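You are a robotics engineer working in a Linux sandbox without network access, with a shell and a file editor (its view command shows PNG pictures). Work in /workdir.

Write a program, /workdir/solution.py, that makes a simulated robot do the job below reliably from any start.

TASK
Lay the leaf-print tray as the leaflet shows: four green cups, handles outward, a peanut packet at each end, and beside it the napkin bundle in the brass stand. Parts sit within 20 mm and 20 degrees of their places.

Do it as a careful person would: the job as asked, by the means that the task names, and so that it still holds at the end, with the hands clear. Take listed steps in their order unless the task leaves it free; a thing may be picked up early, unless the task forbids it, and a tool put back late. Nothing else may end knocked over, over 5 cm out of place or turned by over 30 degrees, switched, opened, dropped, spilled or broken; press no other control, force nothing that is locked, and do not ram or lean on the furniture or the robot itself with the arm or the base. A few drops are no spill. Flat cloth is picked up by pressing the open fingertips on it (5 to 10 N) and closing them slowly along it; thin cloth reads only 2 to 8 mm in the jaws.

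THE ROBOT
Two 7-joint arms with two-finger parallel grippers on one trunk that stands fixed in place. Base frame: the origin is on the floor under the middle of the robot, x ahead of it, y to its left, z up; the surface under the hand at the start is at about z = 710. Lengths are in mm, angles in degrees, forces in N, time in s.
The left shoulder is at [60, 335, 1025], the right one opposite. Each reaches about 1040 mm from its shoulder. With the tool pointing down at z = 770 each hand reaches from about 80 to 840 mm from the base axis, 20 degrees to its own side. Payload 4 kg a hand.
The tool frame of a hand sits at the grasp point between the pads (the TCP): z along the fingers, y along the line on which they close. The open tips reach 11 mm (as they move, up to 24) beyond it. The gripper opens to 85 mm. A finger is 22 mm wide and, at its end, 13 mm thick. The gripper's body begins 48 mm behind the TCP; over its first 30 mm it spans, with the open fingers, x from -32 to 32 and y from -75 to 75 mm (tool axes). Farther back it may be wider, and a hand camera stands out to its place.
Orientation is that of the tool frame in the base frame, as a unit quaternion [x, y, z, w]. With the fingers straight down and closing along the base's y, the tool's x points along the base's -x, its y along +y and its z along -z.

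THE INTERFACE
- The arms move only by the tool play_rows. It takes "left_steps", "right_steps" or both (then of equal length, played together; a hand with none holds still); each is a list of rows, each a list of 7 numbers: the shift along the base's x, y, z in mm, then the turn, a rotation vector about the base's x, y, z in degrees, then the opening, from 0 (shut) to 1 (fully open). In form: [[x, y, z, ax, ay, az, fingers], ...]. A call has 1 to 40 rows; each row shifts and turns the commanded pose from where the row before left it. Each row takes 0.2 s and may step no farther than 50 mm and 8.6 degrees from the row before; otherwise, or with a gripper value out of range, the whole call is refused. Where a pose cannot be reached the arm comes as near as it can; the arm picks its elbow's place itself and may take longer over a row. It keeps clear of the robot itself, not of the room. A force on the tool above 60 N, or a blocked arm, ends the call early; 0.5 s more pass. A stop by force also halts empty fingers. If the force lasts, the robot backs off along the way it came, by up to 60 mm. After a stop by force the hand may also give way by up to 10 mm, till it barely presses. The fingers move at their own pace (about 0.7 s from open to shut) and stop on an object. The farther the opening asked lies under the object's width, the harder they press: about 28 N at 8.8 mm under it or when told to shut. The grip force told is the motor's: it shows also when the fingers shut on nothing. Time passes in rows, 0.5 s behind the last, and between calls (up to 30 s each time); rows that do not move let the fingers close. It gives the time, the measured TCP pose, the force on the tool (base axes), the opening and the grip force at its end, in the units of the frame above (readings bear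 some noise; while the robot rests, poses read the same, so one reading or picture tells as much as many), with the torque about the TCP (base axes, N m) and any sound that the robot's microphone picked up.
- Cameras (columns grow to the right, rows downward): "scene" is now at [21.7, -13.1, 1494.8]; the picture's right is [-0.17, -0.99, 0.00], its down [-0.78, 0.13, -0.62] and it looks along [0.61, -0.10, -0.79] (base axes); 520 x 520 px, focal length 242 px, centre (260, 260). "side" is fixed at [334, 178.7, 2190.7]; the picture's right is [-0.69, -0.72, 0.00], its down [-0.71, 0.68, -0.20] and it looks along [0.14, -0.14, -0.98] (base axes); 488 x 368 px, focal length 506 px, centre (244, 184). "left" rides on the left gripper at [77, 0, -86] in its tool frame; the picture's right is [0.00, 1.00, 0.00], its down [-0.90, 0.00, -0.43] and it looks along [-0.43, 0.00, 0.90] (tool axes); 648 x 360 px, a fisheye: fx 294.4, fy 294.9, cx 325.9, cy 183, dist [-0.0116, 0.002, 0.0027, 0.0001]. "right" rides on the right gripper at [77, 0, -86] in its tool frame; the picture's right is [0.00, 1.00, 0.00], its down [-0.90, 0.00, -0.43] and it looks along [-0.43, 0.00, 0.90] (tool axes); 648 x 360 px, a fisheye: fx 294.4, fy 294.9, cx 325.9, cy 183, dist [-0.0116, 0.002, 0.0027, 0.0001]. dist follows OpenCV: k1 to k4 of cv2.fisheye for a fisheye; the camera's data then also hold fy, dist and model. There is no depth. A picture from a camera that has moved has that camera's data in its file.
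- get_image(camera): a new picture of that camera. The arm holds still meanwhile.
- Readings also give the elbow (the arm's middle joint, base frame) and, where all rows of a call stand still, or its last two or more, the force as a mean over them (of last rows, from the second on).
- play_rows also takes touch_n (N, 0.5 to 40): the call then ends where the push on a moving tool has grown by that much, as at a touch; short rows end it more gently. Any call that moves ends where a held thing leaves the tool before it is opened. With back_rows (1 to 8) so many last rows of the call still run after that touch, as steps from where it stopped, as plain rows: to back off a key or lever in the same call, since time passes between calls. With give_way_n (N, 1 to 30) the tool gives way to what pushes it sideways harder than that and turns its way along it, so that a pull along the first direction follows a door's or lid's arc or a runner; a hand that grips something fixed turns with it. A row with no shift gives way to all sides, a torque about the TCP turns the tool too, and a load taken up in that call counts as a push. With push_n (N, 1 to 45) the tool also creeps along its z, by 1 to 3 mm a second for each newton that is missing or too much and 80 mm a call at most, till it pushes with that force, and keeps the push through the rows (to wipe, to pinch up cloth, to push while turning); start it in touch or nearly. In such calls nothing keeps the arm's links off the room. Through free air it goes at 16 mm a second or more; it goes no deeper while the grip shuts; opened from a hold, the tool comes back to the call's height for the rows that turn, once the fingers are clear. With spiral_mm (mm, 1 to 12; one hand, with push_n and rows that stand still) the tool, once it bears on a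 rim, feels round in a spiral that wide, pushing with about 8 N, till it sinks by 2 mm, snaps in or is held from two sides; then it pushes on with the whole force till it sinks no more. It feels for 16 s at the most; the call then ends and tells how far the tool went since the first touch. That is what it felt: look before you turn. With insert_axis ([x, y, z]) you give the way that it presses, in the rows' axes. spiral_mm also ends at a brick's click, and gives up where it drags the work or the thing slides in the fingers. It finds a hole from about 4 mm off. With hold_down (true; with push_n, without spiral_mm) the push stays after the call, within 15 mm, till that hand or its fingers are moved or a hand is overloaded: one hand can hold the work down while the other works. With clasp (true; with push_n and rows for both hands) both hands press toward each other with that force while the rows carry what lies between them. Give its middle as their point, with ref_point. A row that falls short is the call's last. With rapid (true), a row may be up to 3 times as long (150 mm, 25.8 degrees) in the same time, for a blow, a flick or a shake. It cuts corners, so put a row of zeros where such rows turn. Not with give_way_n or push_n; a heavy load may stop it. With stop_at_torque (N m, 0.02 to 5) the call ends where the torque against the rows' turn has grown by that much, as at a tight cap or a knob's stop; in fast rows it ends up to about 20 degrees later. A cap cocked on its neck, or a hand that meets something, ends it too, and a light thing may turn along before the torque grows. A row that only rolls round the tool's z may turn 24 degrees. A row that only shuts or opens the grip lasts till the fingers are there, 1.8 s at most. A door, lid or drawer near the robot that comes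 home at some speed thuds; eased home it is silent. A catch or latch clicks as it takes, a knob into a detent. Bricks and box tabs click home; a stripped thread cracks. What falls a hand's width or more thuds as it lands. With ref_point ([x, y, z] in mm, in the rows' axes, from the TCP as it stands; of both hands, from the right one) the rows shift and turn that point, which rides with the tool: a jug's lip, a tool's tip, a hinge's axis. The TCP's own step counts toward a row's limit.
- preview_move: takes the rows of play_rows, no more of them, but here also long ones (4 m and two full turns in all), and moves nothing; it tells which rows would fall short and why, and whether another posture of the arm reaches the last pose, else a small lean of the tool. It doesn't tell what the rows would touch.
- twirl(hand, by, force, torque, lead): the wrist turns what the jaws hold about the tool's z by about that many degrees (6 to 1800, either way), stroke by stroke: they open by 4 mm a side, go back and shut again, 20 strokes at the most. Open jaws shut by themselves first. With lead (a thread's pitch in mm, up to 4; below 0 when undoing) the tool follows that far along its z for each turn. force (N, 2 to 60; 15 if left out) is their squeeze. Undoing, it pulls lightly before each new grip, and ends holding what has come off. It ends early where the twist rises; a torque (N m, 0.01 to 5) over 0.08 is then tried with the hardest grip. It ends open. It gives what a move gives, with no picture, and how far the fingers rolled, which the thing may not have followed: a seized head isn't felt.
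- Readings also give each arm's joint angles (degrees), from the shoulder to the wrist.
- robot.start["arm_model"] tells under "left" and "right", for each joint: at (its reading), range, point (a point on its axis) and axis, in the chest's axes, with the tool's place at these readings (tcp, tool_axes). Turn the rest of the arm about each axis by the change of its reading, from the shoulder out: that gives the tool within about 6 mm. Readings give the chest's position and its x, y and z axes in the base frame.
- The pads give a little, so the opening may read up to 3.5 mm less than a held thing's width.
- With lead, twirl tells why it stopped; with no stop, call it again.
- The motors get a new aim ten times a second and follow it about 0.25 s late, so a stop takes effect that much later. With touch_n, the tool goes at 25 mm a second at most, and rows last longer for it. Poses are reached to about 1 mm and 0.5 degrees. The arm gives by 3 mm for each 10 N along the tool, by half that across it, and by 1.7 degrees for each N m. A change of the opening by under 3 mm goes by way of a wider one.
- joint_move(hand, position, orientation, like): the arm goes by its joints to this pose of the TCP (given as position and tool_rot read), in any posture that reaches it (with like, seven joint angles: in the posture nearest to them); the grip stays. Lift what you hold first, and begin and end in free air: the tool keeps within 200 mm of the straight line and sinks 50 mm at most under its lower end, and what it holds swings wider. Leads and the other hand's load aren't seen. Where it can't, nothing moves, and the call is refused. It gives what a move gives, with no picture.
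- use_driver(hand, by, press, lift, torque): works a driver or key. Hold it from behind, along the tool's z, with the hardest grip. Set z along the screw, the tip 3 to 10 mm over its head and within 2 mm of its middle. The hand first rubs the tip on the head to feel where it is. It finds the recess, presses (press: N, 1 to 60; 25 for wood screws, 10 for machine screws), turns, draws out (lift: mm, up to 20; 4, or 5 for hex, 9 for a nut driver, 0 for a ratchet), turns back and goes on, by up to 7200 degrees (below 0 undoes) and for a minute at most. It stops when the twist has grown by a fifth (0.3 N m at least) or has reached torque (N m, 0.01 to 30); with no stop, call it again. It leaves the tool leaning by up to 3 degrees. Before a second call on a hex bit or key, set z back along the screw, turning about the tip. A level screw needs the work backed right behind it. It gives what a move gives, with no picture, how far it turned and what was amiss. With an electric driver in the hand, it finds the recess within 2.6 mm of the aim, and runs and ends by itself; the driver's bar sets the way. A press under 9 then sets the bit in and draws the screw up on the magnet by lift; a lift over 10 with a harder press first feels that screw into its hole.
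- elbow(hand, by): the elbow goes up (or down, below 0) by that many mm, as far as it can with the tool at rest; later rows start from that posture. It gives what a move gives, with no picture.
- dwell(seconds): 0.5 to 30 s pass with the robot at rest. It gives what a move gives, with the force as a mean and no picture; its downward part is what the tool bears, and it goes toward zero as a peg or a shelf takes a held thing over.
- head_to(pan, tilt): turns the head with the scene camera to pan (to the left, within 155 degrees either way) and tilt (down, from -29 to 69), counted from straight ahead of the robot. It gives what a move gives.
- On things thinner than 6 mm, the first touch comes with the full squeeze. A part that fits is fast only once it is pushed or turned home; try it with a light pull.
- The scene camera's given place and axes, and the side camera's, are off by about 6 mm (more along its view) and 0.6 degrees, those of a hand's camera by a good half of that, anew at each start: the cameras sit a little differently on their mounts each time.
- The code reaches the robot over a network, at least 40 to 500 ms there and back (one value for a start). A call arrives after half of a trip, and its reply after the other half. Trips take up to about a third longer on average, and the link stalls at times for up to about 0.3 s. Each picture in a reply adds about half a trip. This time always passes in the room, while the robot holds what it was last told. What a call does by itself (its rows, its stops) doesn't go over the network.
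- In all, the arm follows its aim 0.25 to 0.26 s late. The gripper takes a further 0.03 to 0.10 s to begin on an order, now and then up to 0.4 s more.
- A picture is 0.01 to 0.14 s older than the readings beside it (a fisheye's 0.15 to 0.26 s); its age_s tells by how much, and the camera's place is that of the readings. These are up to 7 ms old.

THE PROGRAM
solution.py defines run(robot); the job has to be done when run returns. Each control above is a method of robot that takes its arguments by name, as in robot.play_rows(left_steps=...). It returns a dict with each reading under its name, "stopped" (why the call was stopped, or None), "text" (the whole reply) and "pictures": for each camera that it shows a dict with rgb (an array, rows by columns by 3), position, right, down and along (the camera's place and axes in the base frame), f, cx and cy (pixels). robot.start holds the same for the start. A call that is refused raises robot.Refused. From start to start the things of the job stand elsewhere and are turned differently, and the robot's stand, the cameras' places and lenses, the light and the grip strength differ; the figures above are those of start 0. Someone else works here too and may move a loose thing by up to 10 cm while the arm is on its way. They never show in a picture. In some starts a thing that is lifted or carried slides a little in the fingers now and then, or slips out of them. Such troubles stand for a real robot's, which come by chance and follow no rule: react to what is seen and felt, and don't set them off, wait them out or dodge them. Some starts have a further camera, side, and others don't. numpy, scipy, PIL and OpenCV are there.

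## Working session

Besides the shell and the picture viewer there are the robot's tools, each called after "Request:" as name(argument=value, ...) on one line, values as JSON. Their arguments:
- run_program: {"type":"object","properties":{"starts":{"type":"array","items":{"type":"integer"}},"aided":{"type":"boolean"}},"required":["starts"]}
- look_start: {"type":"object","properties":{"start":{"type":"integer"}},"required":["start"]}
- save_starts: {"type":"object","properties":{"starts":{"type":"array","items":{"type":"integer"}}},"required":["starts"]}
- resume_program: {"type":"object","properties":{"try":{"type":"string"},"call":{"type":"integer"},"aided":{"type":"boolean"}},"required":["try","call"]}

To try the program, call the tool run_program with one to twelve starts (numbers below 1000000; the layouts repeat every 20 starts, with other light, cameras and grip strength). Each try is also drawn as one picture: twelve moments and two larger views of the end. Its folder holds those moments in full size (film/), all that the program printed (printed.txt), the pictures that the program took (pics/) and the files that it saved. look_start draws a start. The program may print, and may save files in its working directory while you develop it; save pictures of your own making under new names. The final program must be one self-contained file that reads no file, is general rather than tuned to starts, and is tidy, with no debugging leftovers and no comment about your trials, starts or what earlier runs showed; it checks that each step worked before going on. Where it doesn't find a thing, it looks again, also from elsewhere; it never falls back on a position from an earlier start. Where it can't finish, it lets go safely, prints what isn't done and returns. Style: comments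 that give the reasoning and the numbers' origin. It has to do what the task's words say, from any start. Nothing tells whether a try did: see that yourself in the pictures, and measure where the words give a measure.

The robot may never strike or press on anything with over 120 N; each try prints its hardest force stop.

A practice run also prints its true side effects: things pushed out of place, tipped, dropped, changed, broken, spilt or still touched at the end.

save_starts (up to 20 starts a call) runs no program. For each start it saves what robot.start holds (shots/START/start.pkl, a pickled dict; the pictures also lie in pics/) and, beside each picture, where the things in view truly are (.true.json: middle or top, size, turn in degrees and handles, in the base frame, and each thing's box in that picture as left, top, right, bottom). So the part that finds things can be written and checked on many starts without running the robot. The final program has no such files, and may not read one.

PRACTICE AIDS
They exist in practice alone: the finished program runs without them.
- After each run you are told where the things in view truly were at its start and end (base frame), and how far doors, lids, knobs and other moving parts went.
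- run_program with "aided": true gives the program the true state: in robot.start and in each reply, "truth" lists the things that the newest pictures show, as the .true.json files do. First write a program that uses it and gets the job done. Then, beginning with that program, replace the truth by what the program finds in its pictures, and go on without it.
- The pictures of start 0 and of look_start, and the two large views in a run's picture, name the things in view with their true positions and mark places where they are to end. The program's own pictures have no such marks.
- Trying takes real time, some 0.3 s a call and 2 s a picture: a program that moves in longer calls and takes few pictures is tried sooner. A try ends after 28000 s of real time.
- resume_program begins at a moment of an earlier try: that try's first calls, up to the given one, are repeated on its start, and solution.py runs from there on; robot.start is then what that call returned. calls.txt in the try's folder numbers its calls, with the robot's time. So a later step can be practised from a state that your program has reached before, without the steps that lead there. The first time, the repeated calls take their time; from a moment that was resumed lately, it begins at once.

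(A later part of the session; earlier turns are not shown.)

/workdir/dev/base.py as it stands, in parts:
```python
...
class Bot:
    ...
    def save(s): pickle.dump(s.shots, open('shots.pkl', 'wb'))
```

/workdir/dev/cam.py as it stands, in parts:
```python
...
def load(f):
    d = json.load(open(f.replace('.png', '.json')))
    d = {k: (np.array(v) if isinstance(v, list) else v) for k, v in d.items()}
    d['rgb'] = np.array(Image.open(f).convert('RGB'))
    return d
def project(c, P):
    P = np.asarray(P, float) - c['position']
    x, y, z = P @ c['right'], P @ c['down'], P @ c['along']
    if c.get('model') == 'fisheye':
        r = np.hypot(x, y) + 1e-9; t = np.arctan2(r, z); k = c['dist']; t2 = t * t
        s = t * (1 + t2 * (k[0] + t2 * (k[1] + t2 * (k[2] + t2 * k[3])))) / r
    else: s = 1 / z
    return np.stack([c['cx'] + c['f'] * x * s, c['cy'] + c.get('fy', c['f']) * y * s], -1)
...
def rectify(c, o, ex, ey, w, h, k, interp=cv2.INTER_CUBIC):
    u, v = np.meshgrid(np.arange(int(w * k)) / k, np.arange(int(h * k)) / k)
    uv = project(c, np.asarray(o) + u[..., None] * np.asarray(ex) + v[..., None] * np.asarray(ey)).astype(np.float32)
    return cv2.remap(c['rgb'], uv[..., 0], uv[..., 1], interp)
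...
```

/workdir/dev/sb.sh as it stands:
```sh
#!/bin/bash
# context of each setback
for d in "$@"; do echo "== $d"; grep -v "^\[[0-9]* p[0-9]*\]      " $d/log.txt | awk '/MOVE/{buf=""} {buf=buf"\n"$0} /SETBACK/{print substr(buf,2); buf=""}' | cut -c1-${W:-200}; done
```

View /workdir/tmp/b.png

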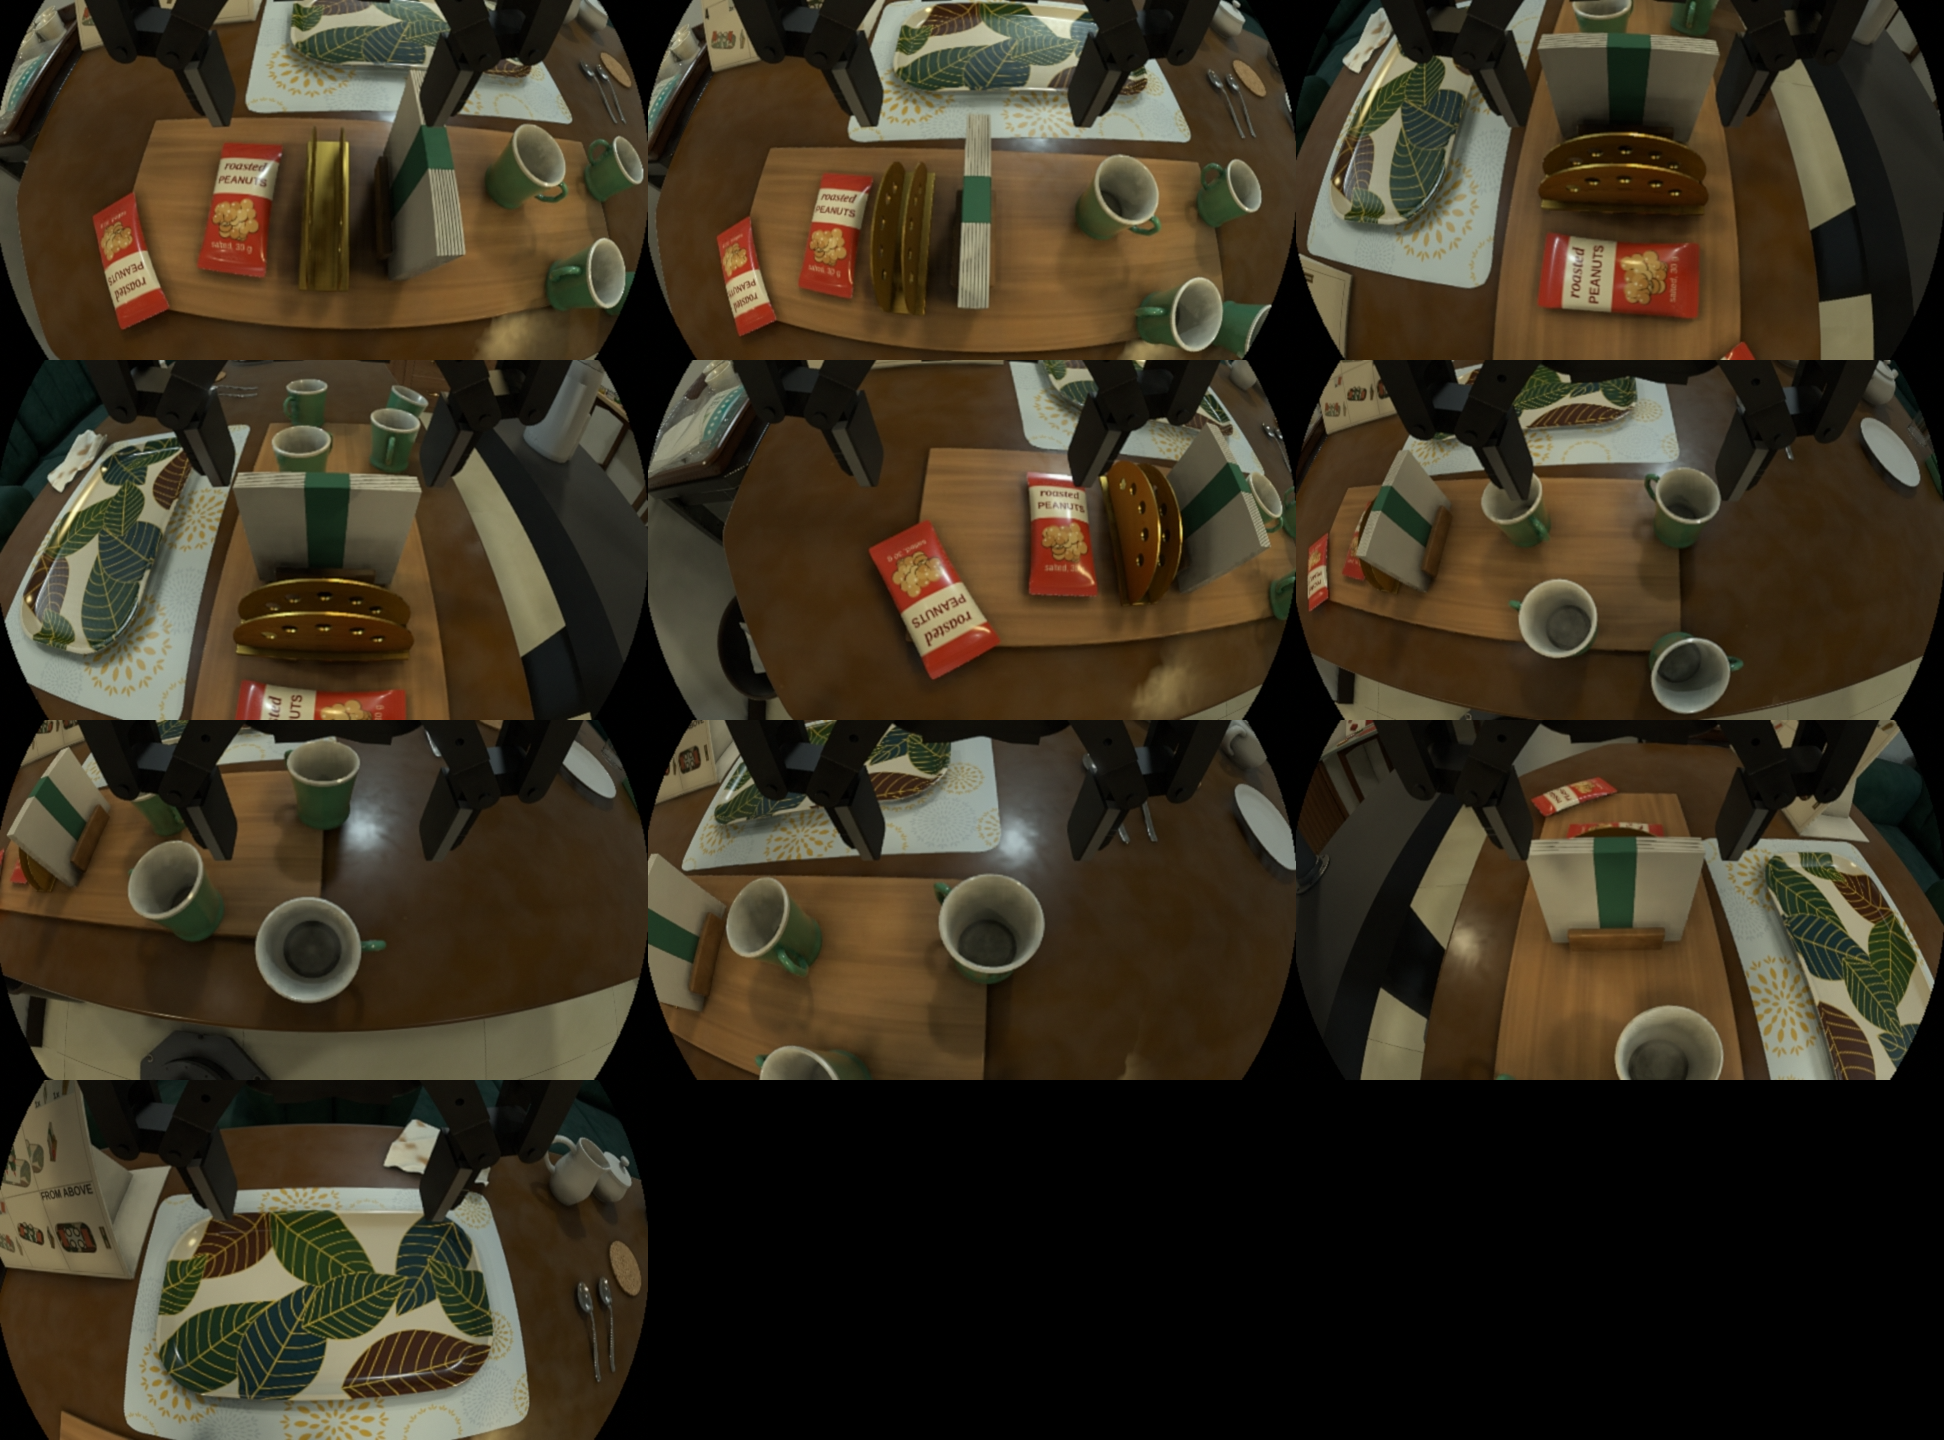

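View /workdir/tmp/above.png

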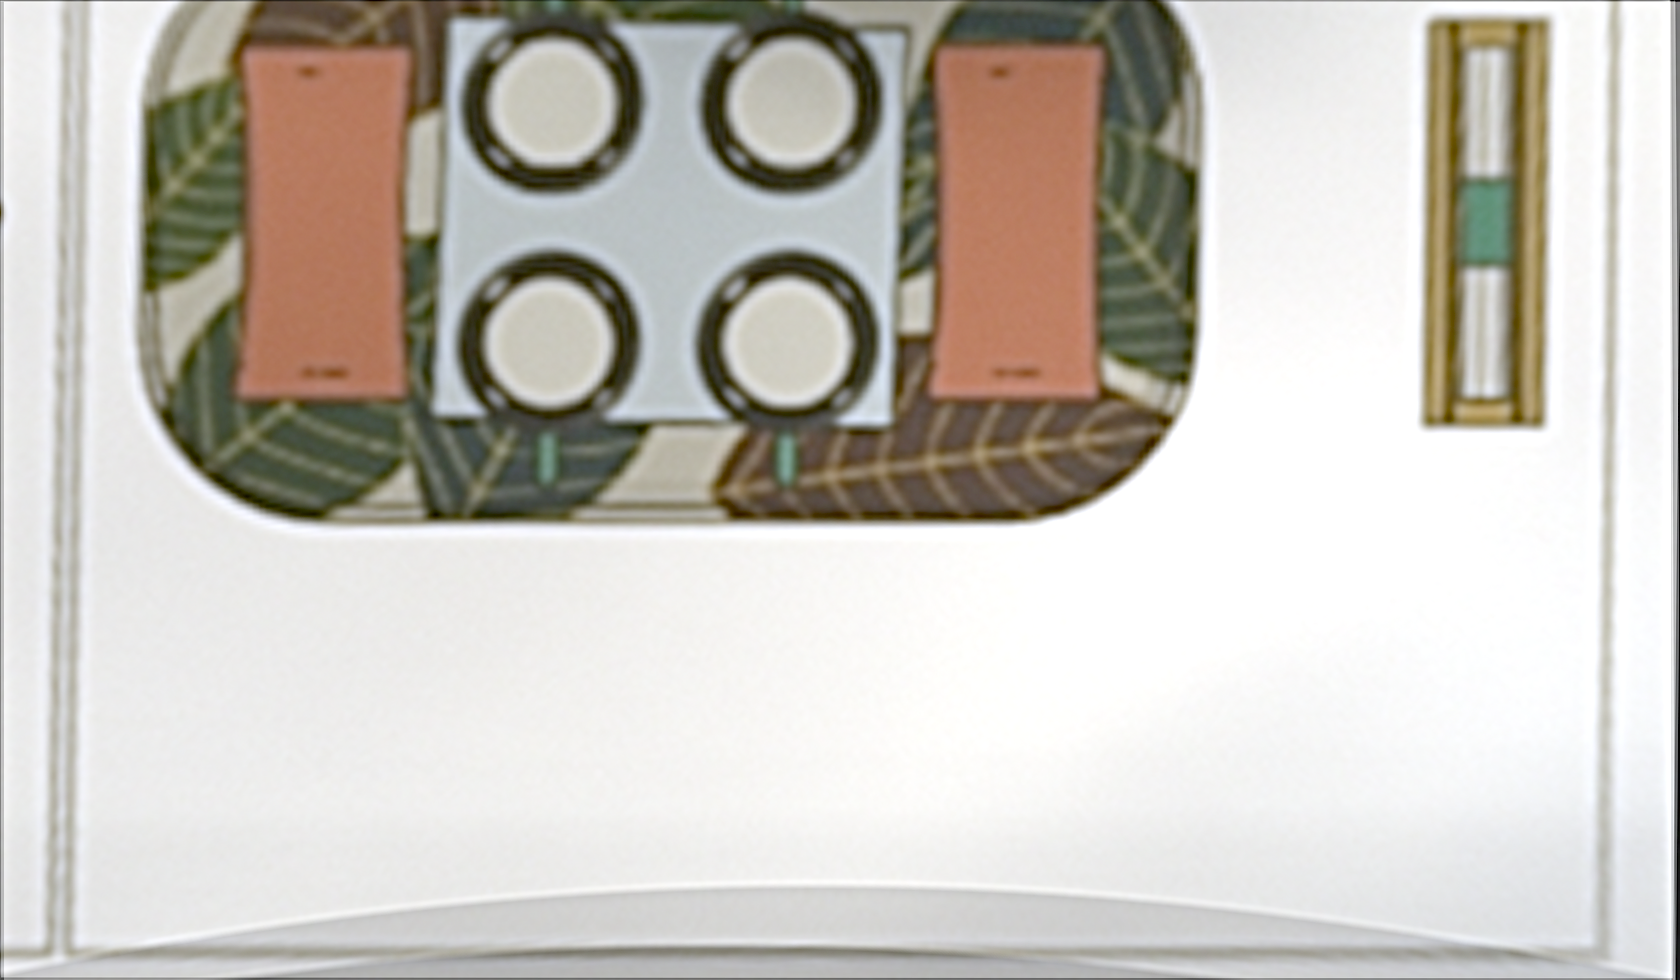

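```bash
cd /workdir && ls runs/002_start1 runs/002_start1/pics runs/003_start1 runs/003_start1/pics; cat dev/cam.py; cat dev/e1.py dev/e2.py
```

```text
runs/002_start1:
pics

runs/002_start1/pics:
000_left.json
000_left.png
000_right.json
000_right.png
000_scene.json
000_scene.png
000_side.json
000_side.png

runs/003_start1:
calls.txt
film
film.png
pics
printed.txt
solution.py

runs/003_start1/pics:
000_left.json
000_left.png
000_right.json
000_right.png
000_scene.json
000_scene.png
000_side.json
000_side.png
003_left.json
003_left.png
import numpy as np, cv2, json
from PIL import Image
def load(f):
    d = json.load(open(f.replace('.png', '.json')))
    d = {k: (np.array(v) if isinstance(v, list) else v) for k, v in d.items()}
    d['rgb'] = np.array(Image.open(f).convert('RGB'))
    return d
def project(c, P):
    P = np.asarray(P, float) - c['position']
    x, y, z = P @ c['right'], P @ c['down'], P @ c['along']
    if c.get('model') == 'fisheye':
        r = np.hypot(x, y) + 1e-9; t = np.arctan2(r, z); k = c['dist']; t2 = t * t
        s = t * (1 + t2 * (k[0] + t2 * (k[1] + t2 * (k[2] + t2 * k[3])))) / r
    else: s = 1 / z
    return np.stack([c['cx'] + c['f'] * x * s, c['cy'] + c.get('fy', c['f']) * y * s], -1)
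def rays(c, uv):
    uv = np.asarray(uv, float)
    x, y = (uv[..., 0] - c['cx']) / c['f'], (uv[..., 1] - c['cy']) / c.get('fy', c['f'])
    if c.get('model') == 'fisheye':
        r = np.hypot(x, y) + 1e-9; t = r.copy(); k = c['dist']
        for _ in range(8):
            t2 = t * t; t = r / (1 + t2 * (k[0] + t2 * (k[1] + t2 * (k[2] + t2 * k[3]))))
        x, y, z = x / r * np.sin(t), y / r * np.sin(t), np.cos(t)
    else: z = np.ones_like(x)
    d = x[..., None] * c['right'] + y[..., None] * c['down'] + z[..., None] * c['along']
    return d / np.linalg.norm(d, axis=-1, keepdims=True)
def onplane(c, uv, z):
    d = rays(c, uv); return c['position'] + d * ((z - c['position'][2]) / d[..., 2])[..., None]
def tri(cs, uvs):
    A = np.zeros((3, 3)); b = np.zeros(3)
    for c, uv in zip(cs, uvs):
        d = rays(c, np.array(uv, float)); M = np.eye(3) - np.outer(d, d); A += M; b += M @ c['position']
    return np.linalg.solve(A, b)
def rectify(c, o, ex, ey, w, h, k, interp=cv2.INTER_CUBIC):
    u, v = np.meshgrid(np.arange(int(w * k)) / k, np.arange(int(h * k)) / k)
    uv = project(c, np.asarray(o) + u[..., None] * np.asarray(ex) + v[..., None] * np.asarray(ey)).astype(np.float32)
    return cv2.remap(c['rgb'], uv[..., 0], uv[..., 1], interp)
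from scipy.spatial.transform import Rotation as Rot
from scipy.optimize import least_squares
def corrected(c, x):
    A = np.array([c['right'], c['down'], c['along']]).T
    B = A @ Rot.from_rotvec(x[3:], degrees=True).as_matrix()
    return dict(c, position=c['position'] + A @ x[:3], right=B[:, 0], down=B[:, 1], along=B[:, 2])
def free(uv):
    u, v = uv[..., 0], uv[..., 1]
    return (u > 5) & (u < 643) & (v > 5) & (v < 355) & (np.hypot(u - 326, v - 183) < 310) & ~((v > 215) & (abs(u - 326) > 70)) & (v < 335)
def calibrate(cs, centre, z=712):
    o = np.array([centre[0] - 200, centre[1] - 260, z]); k = 1.2
    im = [cv2.cvtColor(rectify(c, o, (1, 0, 0), (0, 1, 0), 400, 520, k), cv2.COLOR_RGB2GRAY) for c in cs]
    im = [cv2.normalize(cv2.GaussianBlur(np.log(i + 10.), (0, 0), 1) - cv2.GaussianBlur(np.log(i + 10.), (0, 0), 6), None, 0, 255, cv2.NORM_MINMAX).astype(np.uint8) for i in im]
    W = lambda p: o + np.c_[p.reshape(-1, 2) / k, np.zeros(len(p))]
    p0 = cv2.goodFeaturesToTrack(im[0], 500, .03, 8)
    ok = np.ones(len(p0), bool); uv = []
    for c, i in zip(cs, im):
        p, st, _ = cv2.calcOpticalFlowPyrLK(im[0], i, p0, None, winSize=(21, 21), maxLevel=2)
        q, _, _ = cv2.calcOpticalFlowPyrLK(i, im[0], p, None, winSize=(21, 21), maxLevel=2)
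        uv.append(project(c, W(p)))
        ok &= (st.ravel() > 0) & (np.linalg.norm(q - p0, axis=2).ravel() < .3) & (np.linalg.norm(p - p0, axis=2).ravel() < 14) & free(uv[-1])
    uv = [u[ok] for u in uv]
    def res(x, pts=False):
        cc = [corrected(c, x) for c in cs]
        M = [np.eye(3) - d[:, :, None] * d[:, None] for d in (rays(c, u) for c, u in zip(cc, uv))]
        X = np.linalg.solve(sum(M), sum(m @ c['position'] for m, c in zip(M, cc))[..., None])[..., 0]
        if pts: return X
        return np.r_[np.concatenate([project(c, X) - u for c, u in zip(cc, uv)]).ravel(), x[:3] / 10, x[3:]]
    r = least_squares(res, np.zeros(6), loss='cauchy', f_scale=.3)
    return r.x, ok.sum(), np.median(abs(res(np.zeros(6)))), np.median(abs(r.fun)), res(r.x, True)
def gridded(c, o, ex, ey, ur, vr, k, step=10, gamma=.55):
    """Rectified onto the plane o + u ex + v ey (v upward), with a labelled grid."""
    ex, ey = np.array(ex, float), np.array(ey, float)
    a = rectify(c, np.array(o) + ur[0] * ex + vr[1] * ey, ex, -ey, ur[1] - ur[0], vr[1] - vr[0], k)
    a = np.ascontiguousarray((np.clip(a / np.percentile(a, 99), 0, 1) ** gamma * 255).astype(np.uint8))
    for u in range(ur[0], ur[1], step):
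        for v in range(vr[0], vr[1] + 1, step):
            cv2.circle(a, (int((u - ur[0]) * k), int((vr[1] - v) * k)), 1, (255, 0, 255) if u and v else (0, 255, 255), -1)
            if u == ur[0] and v % 20 == 0: cv2.putText(a, str(v), (4, int((vr[1] - v) * k) + 4), 0, .4, (255, 255, 0))
        if u % 20 == 0: cv2.putText(a, str(u), (int((u - ur[0]) * k) - 8, a.shape[0] - 4), 0, .4, (255, 255, 0))
    return a
def sheet(ims, cols, f='tmp/a.png'):
    h, w = max(i.shape[0] for i in ims), max(i.shape[1] for i in ims)
    W = np.zeros((h * -(-len(ims) // cols), w * cols, 3), np.uint8)
    for n, i in enumerate(ims): W[n // cols * h:n // cols * h + i.shape[0], n % cols * w:n % cols * w + i.shape[1]] = i
    Image.fromarray(W).save(f)
def run(robot):
    b = Bot(robot)
    R = Ry(-55) @ DOWN
    n = np.array([-.866, 0, .5]); up = np.array([.5, 0, .866])
    def cam(y, s, d): return np.array([734.5 + .026 * (y - 225), y, 710]) + up * s + n * d
    b.move('left', cam(120, 100, 170) - R @ CAM, R)
    for y, s in [(120, 50), (105, 40), (135, 42), (112, 35), (128, 45), (95, 38), (225, 45), (330, 45), (330, 160), (225, 160), (115, 160)]:
        b.move('left', cam(y, s, 114) - R @ CAM, R)
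        robot.dwell(seconds=.5)
        b.pic('left')
    b.move('left', (600, 150, 1000), DOWN)
    b.move('right', (479, -500, 1023), DOWN)
    for p, R in [((449, -42, 860), DOWN), ((470, -100, 880), DOWN), ((449, -30, 850), Rz(-90) @ DOWN), ((449, -60, 870), Rz(-90) @ Ry(-15) @ DOWN), ((420, 100, 850), DOWN)]:
        b.move('left', p, R); robot.dwell(seconds=.5); b.pic('left')
    b.move('left', (500, 250, 1000), DOWN)
    for p, R in [((400, -320, 900), DOWN), ((350, -382, 840), DOWN), ((490, -373, 840), DOWN), ((449, -140, 870), Rz(90) @ Ry(-15) @ DOWN),((700, -172, 900), DOWN)]:
        b.move('right', p, R); robot.dwell(seconds=.5); b.pic('right')
def run(robot):
    b = Bot(robot)
    b.jump('left', (400, 480, 1020), ori(0, 10))
    b.jump('right', (600, -200, 1000), ori(10, 25))
    print(b.last['text'])
    b.last = robot.dwell(seconds=1); b.rep('right', np.array((600, -200, 1000)), ori(10, 25))
    for pick, az0, pitch, place, az1 in [((500,-200,900), 10, 45, (950,-80,900), 15), ((560,-300,900), 60, 40, (900,-80,900), 30), ((560,-100,900), -20, 40, (900,-80,900), 0),
            ((400,-300,900), 100, 20, (780,-180,900), 30), ((400,-100,900), -120, 20, (780,-180,900), 0), ((450,-300,900), 150, 0, (600,-200,900), 0)]:
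        try:
            b.jump('right', pick, ori(az0, pitch))
        except robot.Refused as e:
            print('refused', e); continue
        print(robot.preview_move(right_steps=b.rows('right', place, ori(az1, pitch)))['text'])
        b.move('right', place, ori(az1, pitch))
        b.move('right', place, ori(az1, pitch))
        b.move('right', pick, ori(az0, pitch))
```

```bash
cd /workdir && ls runs/003_start1/pics runs/004_start1/pics runs/005_start1/pics | grep png | tr '\n' ' '; cat runs/003_start1/calls.txt | head -20
```

```text
000_left.png 000_right.png 000_scene.png 000_side.png 003_left.png 000_left.png 000_right.png 000_scene.png 000_side.png 003_left.png 005_left.png 008_left.png 010_left.png 012_left.png 015_left.png 017_left.png 000_left.png 000_right.png 000_scene.png 000_side.png 005_left.png 008_left.png 011_left.png 015_left.png 018_left.png 022_left.png 025_left.png 029_left.png 032_left.png 036_left.png 039_left.png 046_left.png 049_left.png 053_left.png 056_left.png 060_left.png 065_right.png 068_right.png 072_right.png 076_right.png 079_right.png 1 1.3 s play_rows
2 3.5 s play_rows
3 3.6 s get_image
```

```bash
cd /workdir && cat > tmp/lf.py <<'E'
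import sys; sys.path.insert(0,'dev')
from cam import *
import glob
n=np.array([-.866,0,.5]); up=np.array([.5,0,.866])
fs=sorted(glob.glob('runs/005_start1/pics/0*_left.png'))[1:12]
ex=np.array([-.026,-1,0]); o=np.array([734.5+.026*(400-225),400,710])+up*250
best=None;acc=None
k=5
u,v=np.meshgrid(np.arange(360*k)/k,np.arange(255*k)/k)
P=o+u[...,None]*ex-v[...,None]*up
for f in fs:
    c=load(f); im=rectify(c,o,ex,-up,360,255,k).astype(np.float32)
    uv=project(c,P); d=np.hypot(uv[...,0]-326,(uv[...,1]-150)*1.6)+1000*((uv[...,1]>250)|(uv[...,1]<3))
    if best is None: best,acc=d,im
    else:
        m=d<best; acc[m]=im[m]; best=np.minimum(best,d)
acc=np.clip(acc/np.percentile(acc,95,axis=(0,1)),0,1)**.9*255
Image.fromarray(acc.astype(np.uint8)).save('tmp/leaf.png')
E
python3 tmp/lf.py
```

```text
(no output)
```

View /workdir/tmp/leaf.png

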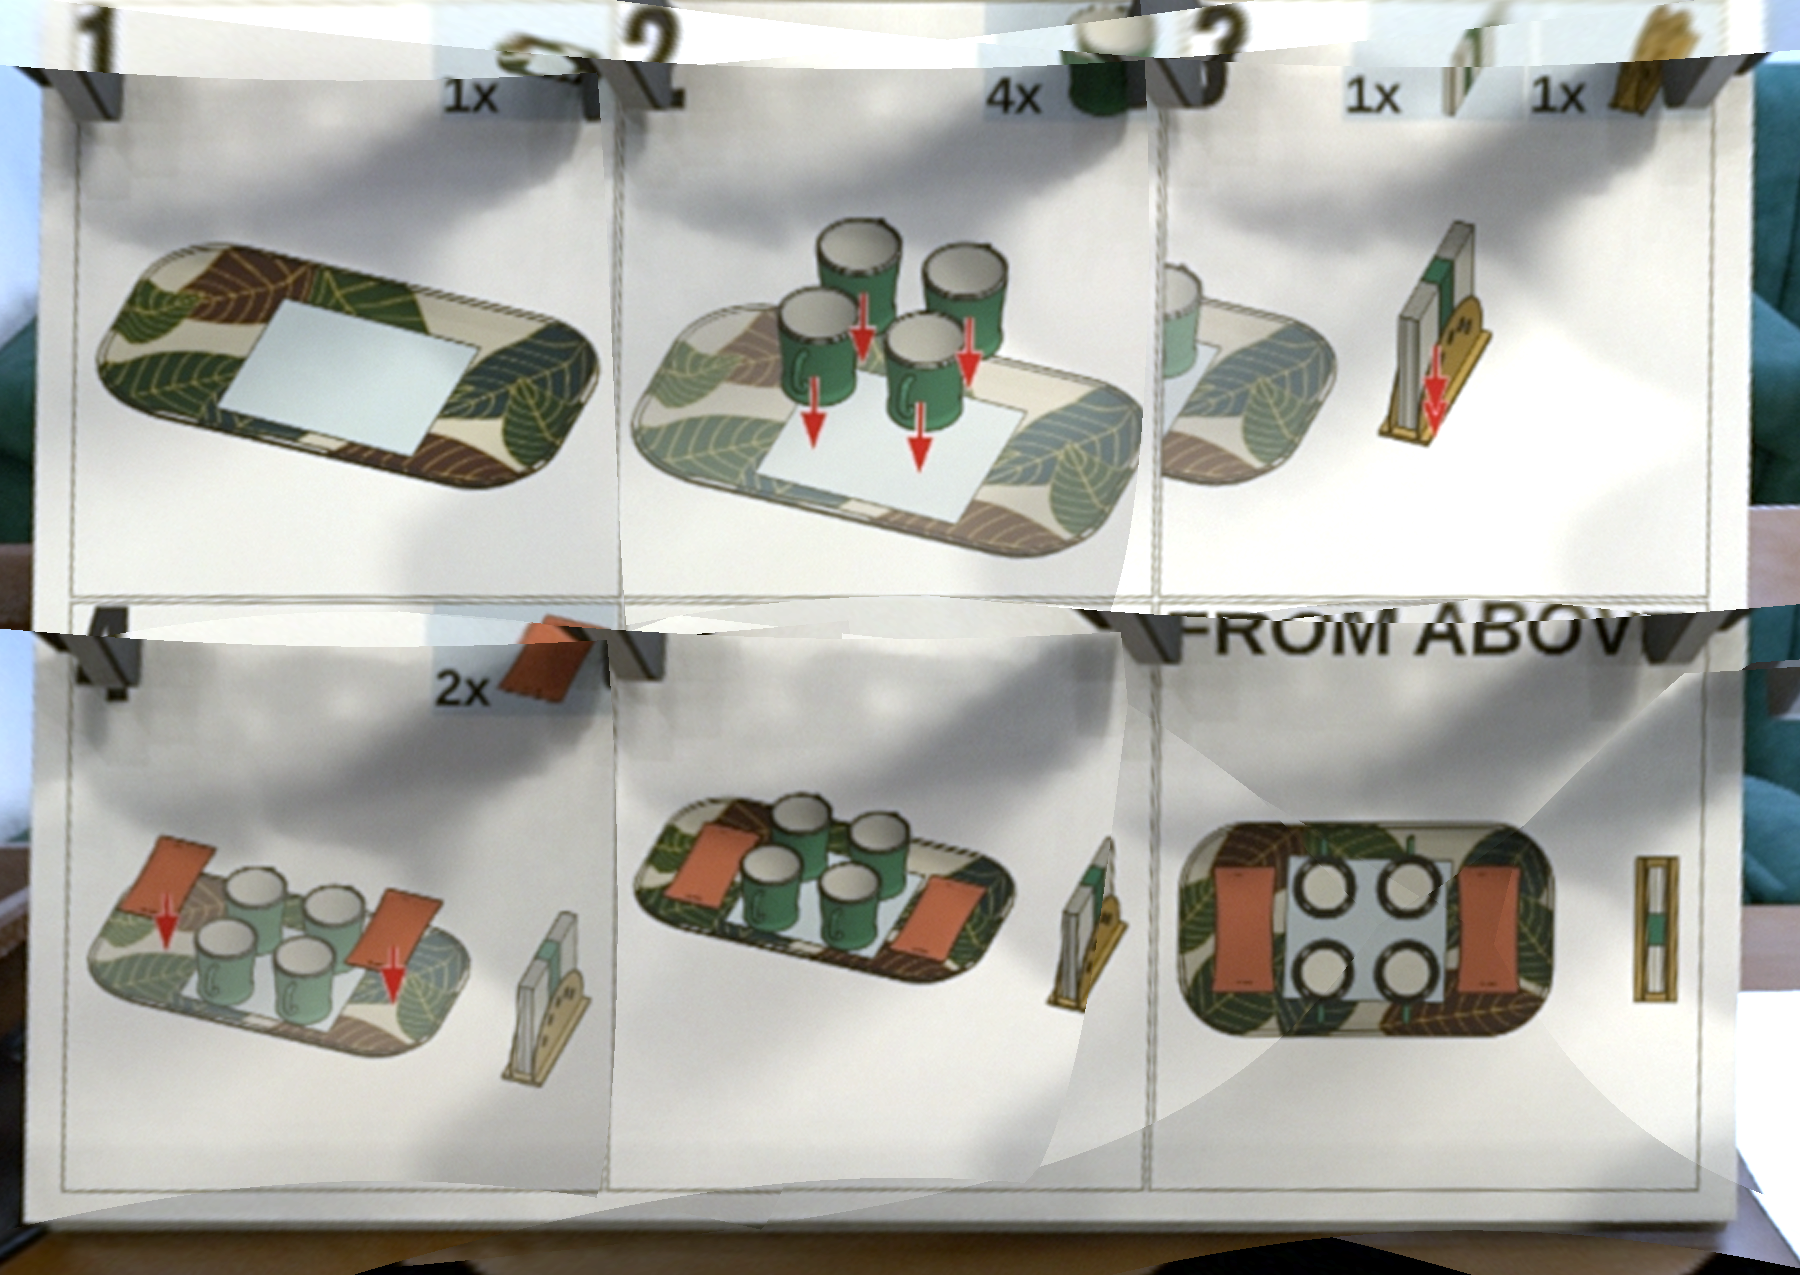

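```bash
cd /workdir && W=230 bash dev/sb.sh runs/015_start1 runs/016_start9 runs/016_start0 runs/016_start13 runs/016_start14; grep -v "^\[[0-9]* p[0-9]*\]      " runs/016_start5/log.txt | head -30 | cut -c1-200
```

```text
== runs/015_start1
== runs/016_start9
[55 p7] MOVE cup at (486, -149, 718), turned 124, leaning 0 -> [752.6 -29.3 714. ] yaw 1 tip 0 | right pitch 24 tcp [ 1.8 -0.5 54.9] cost 0.7 room [76.2 99. ] 3s
[79 p8]    close cup at (486, -149, 718), turned 124, leaning 0 q0.96 err [-0.5  1.1 -0.5] yaw -1 truetilt 0
[86 p8]    grip 58.3 [-0.2 -0.6  0. ] [0.0, 0.02, 0.01]
[89 p8]    stop play_rows row 12 (right hand): the held thing left the tool [603.5 -92.3 804.7] [-1.2  1.7  0. ]
[93 p8] SETBACK no hold of the cup
[402 p34] MOVE packet at (505, 247, 718), turned 32, leaning 0 -> [708.6  44.1 728. ] yaw 1 tip 15 | right pitch 33 tcp [10.2  0.  25.5] cost 2.1 room [42.  9.] 2s
[411 p35]    close packet at (505, 247, 718), turned 32, leaning 0 q0.65 err [-1.6  0.6 -0.5] yaw 0 truetilt 0
[418 p35]    grip 55.9 [-1.  -0.4 -0.3] [0.01, -0.02, 0.01]
[418 p35]    stop play_rows row 9 (right hand): the held thing left the tool [513.8 252.9 819. ] [0.7 0.3 0.9]
[422 p35] SETBACK no hold of the packet
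== runs/016_start0
[341 p28] MOVE packet at (453, 134, 718), turned -123, leaning 0 -> [760.7 -56.6 728. ] yaw 1 tip 15 | left pitch 24 tcp [ 1.8  0.  25.5] cost 3.4 room [10.  11.4] 2s
[392 p33]    close packet at (453, 134, 718), turned -123, leaning 0 q0.71 err [ 2.5  1.7 -0.5] yaw -0 truetilt 0
[400 p33]    failed pick q0.71
[401 p33] SETBACK no hold of the packet
== runs/016_start13
[330 p26] MOVE stand at (616, 85, 718), turned -178, leaning 0 -> [ 916.6 -285.6  710. ] yaw -179 tip 0 | right pitch 33 tcp [ 25.8 -10.8  66.4] cost 1.2 room [18.5 99. ] 0s
[333 p26] REFUSED joint_move it found no way there; nothing moved
[333 p26]    failed pick q0.84
[333 p26] SETBACK the arm cannot follow the plan
[444 p37] MOVE packet at (613, 155, 718), turned -1, leaning 0 -> [ 921.8 -135.8  733.7] yaw 2 tip 21 | right pitch 33 tcp [-25.8   0.   25.5] cost 2.6 room [10. 13.] 5s
[457 p38]    close packet at (613, 155, 718), turned -1, leaning 0 q0.52 err [-1.7 -1.2 -0.5] yaw -1 truetilt 0
[465 p38]    grip 56.0 [ 0.4  0.2 -0.3] [-0.02, -0.06, 0.01]
[472 p39]    failed check_surroundings q0.09
[484 p39]    stop play_rows row 8 (right hand): touch [587.7 155.  744.1] [-0.3 -0.4  0.3]
[487 p39]    lowered True 0.6
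[493 p39] SETBACK the bundle is not where it was
== runs/016_start14
[322 p25] MOVE packet at (644, 84, 718), turned -3, leaning 0 -> [ 864.4 -233.3  728. ] yaw 1 tip 15 | right pitch 33 tcp [10.2  0.  25.5] cost 1.8 room [10.  12.3] 5s
[337 p26]    close packet at (644, 84, 718), turned -3, leaning 0 q0.58 err [-0.9  1.  -0.5] yaw 0 truetilt 0
[345 p26]    grip 56.3 [-0.1  1.4  0.8] [-0.02, 0.0, 0.03]
[352 p27]    failed check_surroundings q0.10
[365 p27]    stop play_rows row 9 (right hand): touch [654.   83.8 743.9] [-0.8 -0.4  1. ]
[368 p27]    lowered True 0.4
[375 p27] SETBACK the bundle is not where it was
[58 p7] recognise True 9s {'right': array([ 1.2,  1.9,  3.9,  0.1,  0. , -0.4])}
[58 p7] MOVE cup at (705, -267, 718), turned -75, leaning 0 -> [954.2 -32.3 714. ] yaw 1 tip 0 | right pitch 58 tcp [ 3.7  1.  56.6] cost 2.0 room [15.6 81.1] 2s
[78 p8]    close cup at (705, -267, 718), turned -75, leaning 0 q0.97 err [ 0.8 -1.6 -0.5] yaw -1 truetilt 0
[86 p8]    grip 58.5 [-0.1 -0.2  1.1] [0.0, -0.01, 0.01]
[92 p9]    held cup at (889, -93, 750), turned -19, leaning 0 err [ 1.4 -0.3  2.5] yaw -2 truetilt 0
[99 p9]    stop play_rows row 7 (right hand): touch [957.9 -31.2 773.4] [ 0.7 -0.1  0.3]
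[101 p9]    lowered True 2.8
[108 p10]    close cup at (954, -32, 714), turned 1, leaning 0 q0.85 err [ 2.2 -0.1 -0.5] yaw -2 truetilt 0
[108 p10] MOVE cup at (715, -115, 718), turned 113, leaning 0 -> [ 669.9 -113.9  717.7] yaw -20 tip 0 | right pitch 12 tcp [ 0.7 -0.7 54.6] cost 4.3 room [74.8 37.3] 12s
[131 p11]    close cup at (715, -115, 718), turned 113, leaning 0 q0.88 err [ 0.8 -1.  -0.5] yaw 0 truetilt 0
[138 p11]    grip 58.2 [0.7 0.3 1. ] [-0.02, -0.01, -0.01]
[143 p12]    held cup at (715, -115, 750), turned 113, leaning 0 err [-0.2 -3.   2.5] yaw 0 truetilt 1
[152 p12]    stop play_rows row 8 (right hand): touch [ 670.3 -113.8  774.5] [-0.3  0.1  0.3]
[154 p12]    lowered True 2.2
[160 p13]    close cup at (673, -115, 718), turned -20, leaning 0 q0.80 err [ 1.3 -0.5 -0.5] yaw 1 truetilt 0
[160 p13] MOVE cup at (673, -115, 718), turned -20, leaning 0 -> [ 955.7 -110.3  714. ] yaw 1 tip 0 | right pitch 58 tcp [-2.1 -2.1 60.8] cost 2.3 room [31.8  9.1] 1s
[174 p14]    close cup at (673, -115, 718), turned -20, leaning 0 q0.91 err [ 1.3 -0.5 -0.5] yaw 1 truetilt 0
[181 p14]    grip 58.4 [0.4 0.2 0.2] [0.01, 0.0, 0.03]
[187 p15]    held cup at (866, -112, 750), turned -6, leaning 0 err [1.9 0.2 0.5] yaw 1 truetilt 0
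[193 p15]    stop play_rows row 10 (right hand): touch [ 954.5 -112.4  775.4] [-0.6 -0.5  1.8]
[196 p15]    lowered True 0.6
[202 p16]    close cup at (956, -110, 714), turned -2, leaning 0 q0.53 err [ 0.7  0.4 -0.5] yaw -2 truetilt 0
[202 p16] MOVE cup at (564, -276, 716), turned 136, leaning 17 -> [870.2 -33.9 714. ] yaw -179 tip 0 | right pitch 43 tcp [-3.7  1.  56.6] cost 1.0 room [82.9 19.1] 1s
[222 p17]    close cup at (564, -276, 716), turned 133, leaning 17 q0.78 err [-0.1 -0.8 -0.2] yaw -2 truetilt 19
[230 p17]    grip 58.3 [-0.4 -0.5  1.7] [0.03, -0.03, -0.02]
[236 p18]    held cup at (800, -88, 750), turned 171, leaning 4 err [-1.6  0.6 -0.7] yaw -0 truetilt 5
[242 p18]    stop play_rows row 10 (right hand): touch [874.3 -34.9 771.1] [ 0.2 -0.2 -0.2]
[245 p18]    lowered True 0.5
[251 p19]    close cup at (870, -34, 714), turned -179, leaning 0 q0.75 err [-1.8  0.9 -0.5] yaw -7 truetilt 0
[251 p19] MOVE cup at (521, -84, 715), turned -99, leaning 14 -> [ 871.7 -111.9  714. ] yaw -179 tip 0 | right pitch 36 tcp [ 1.6  1.6 61.6] cost 1.6 room [52.6  9.6] 1s
```

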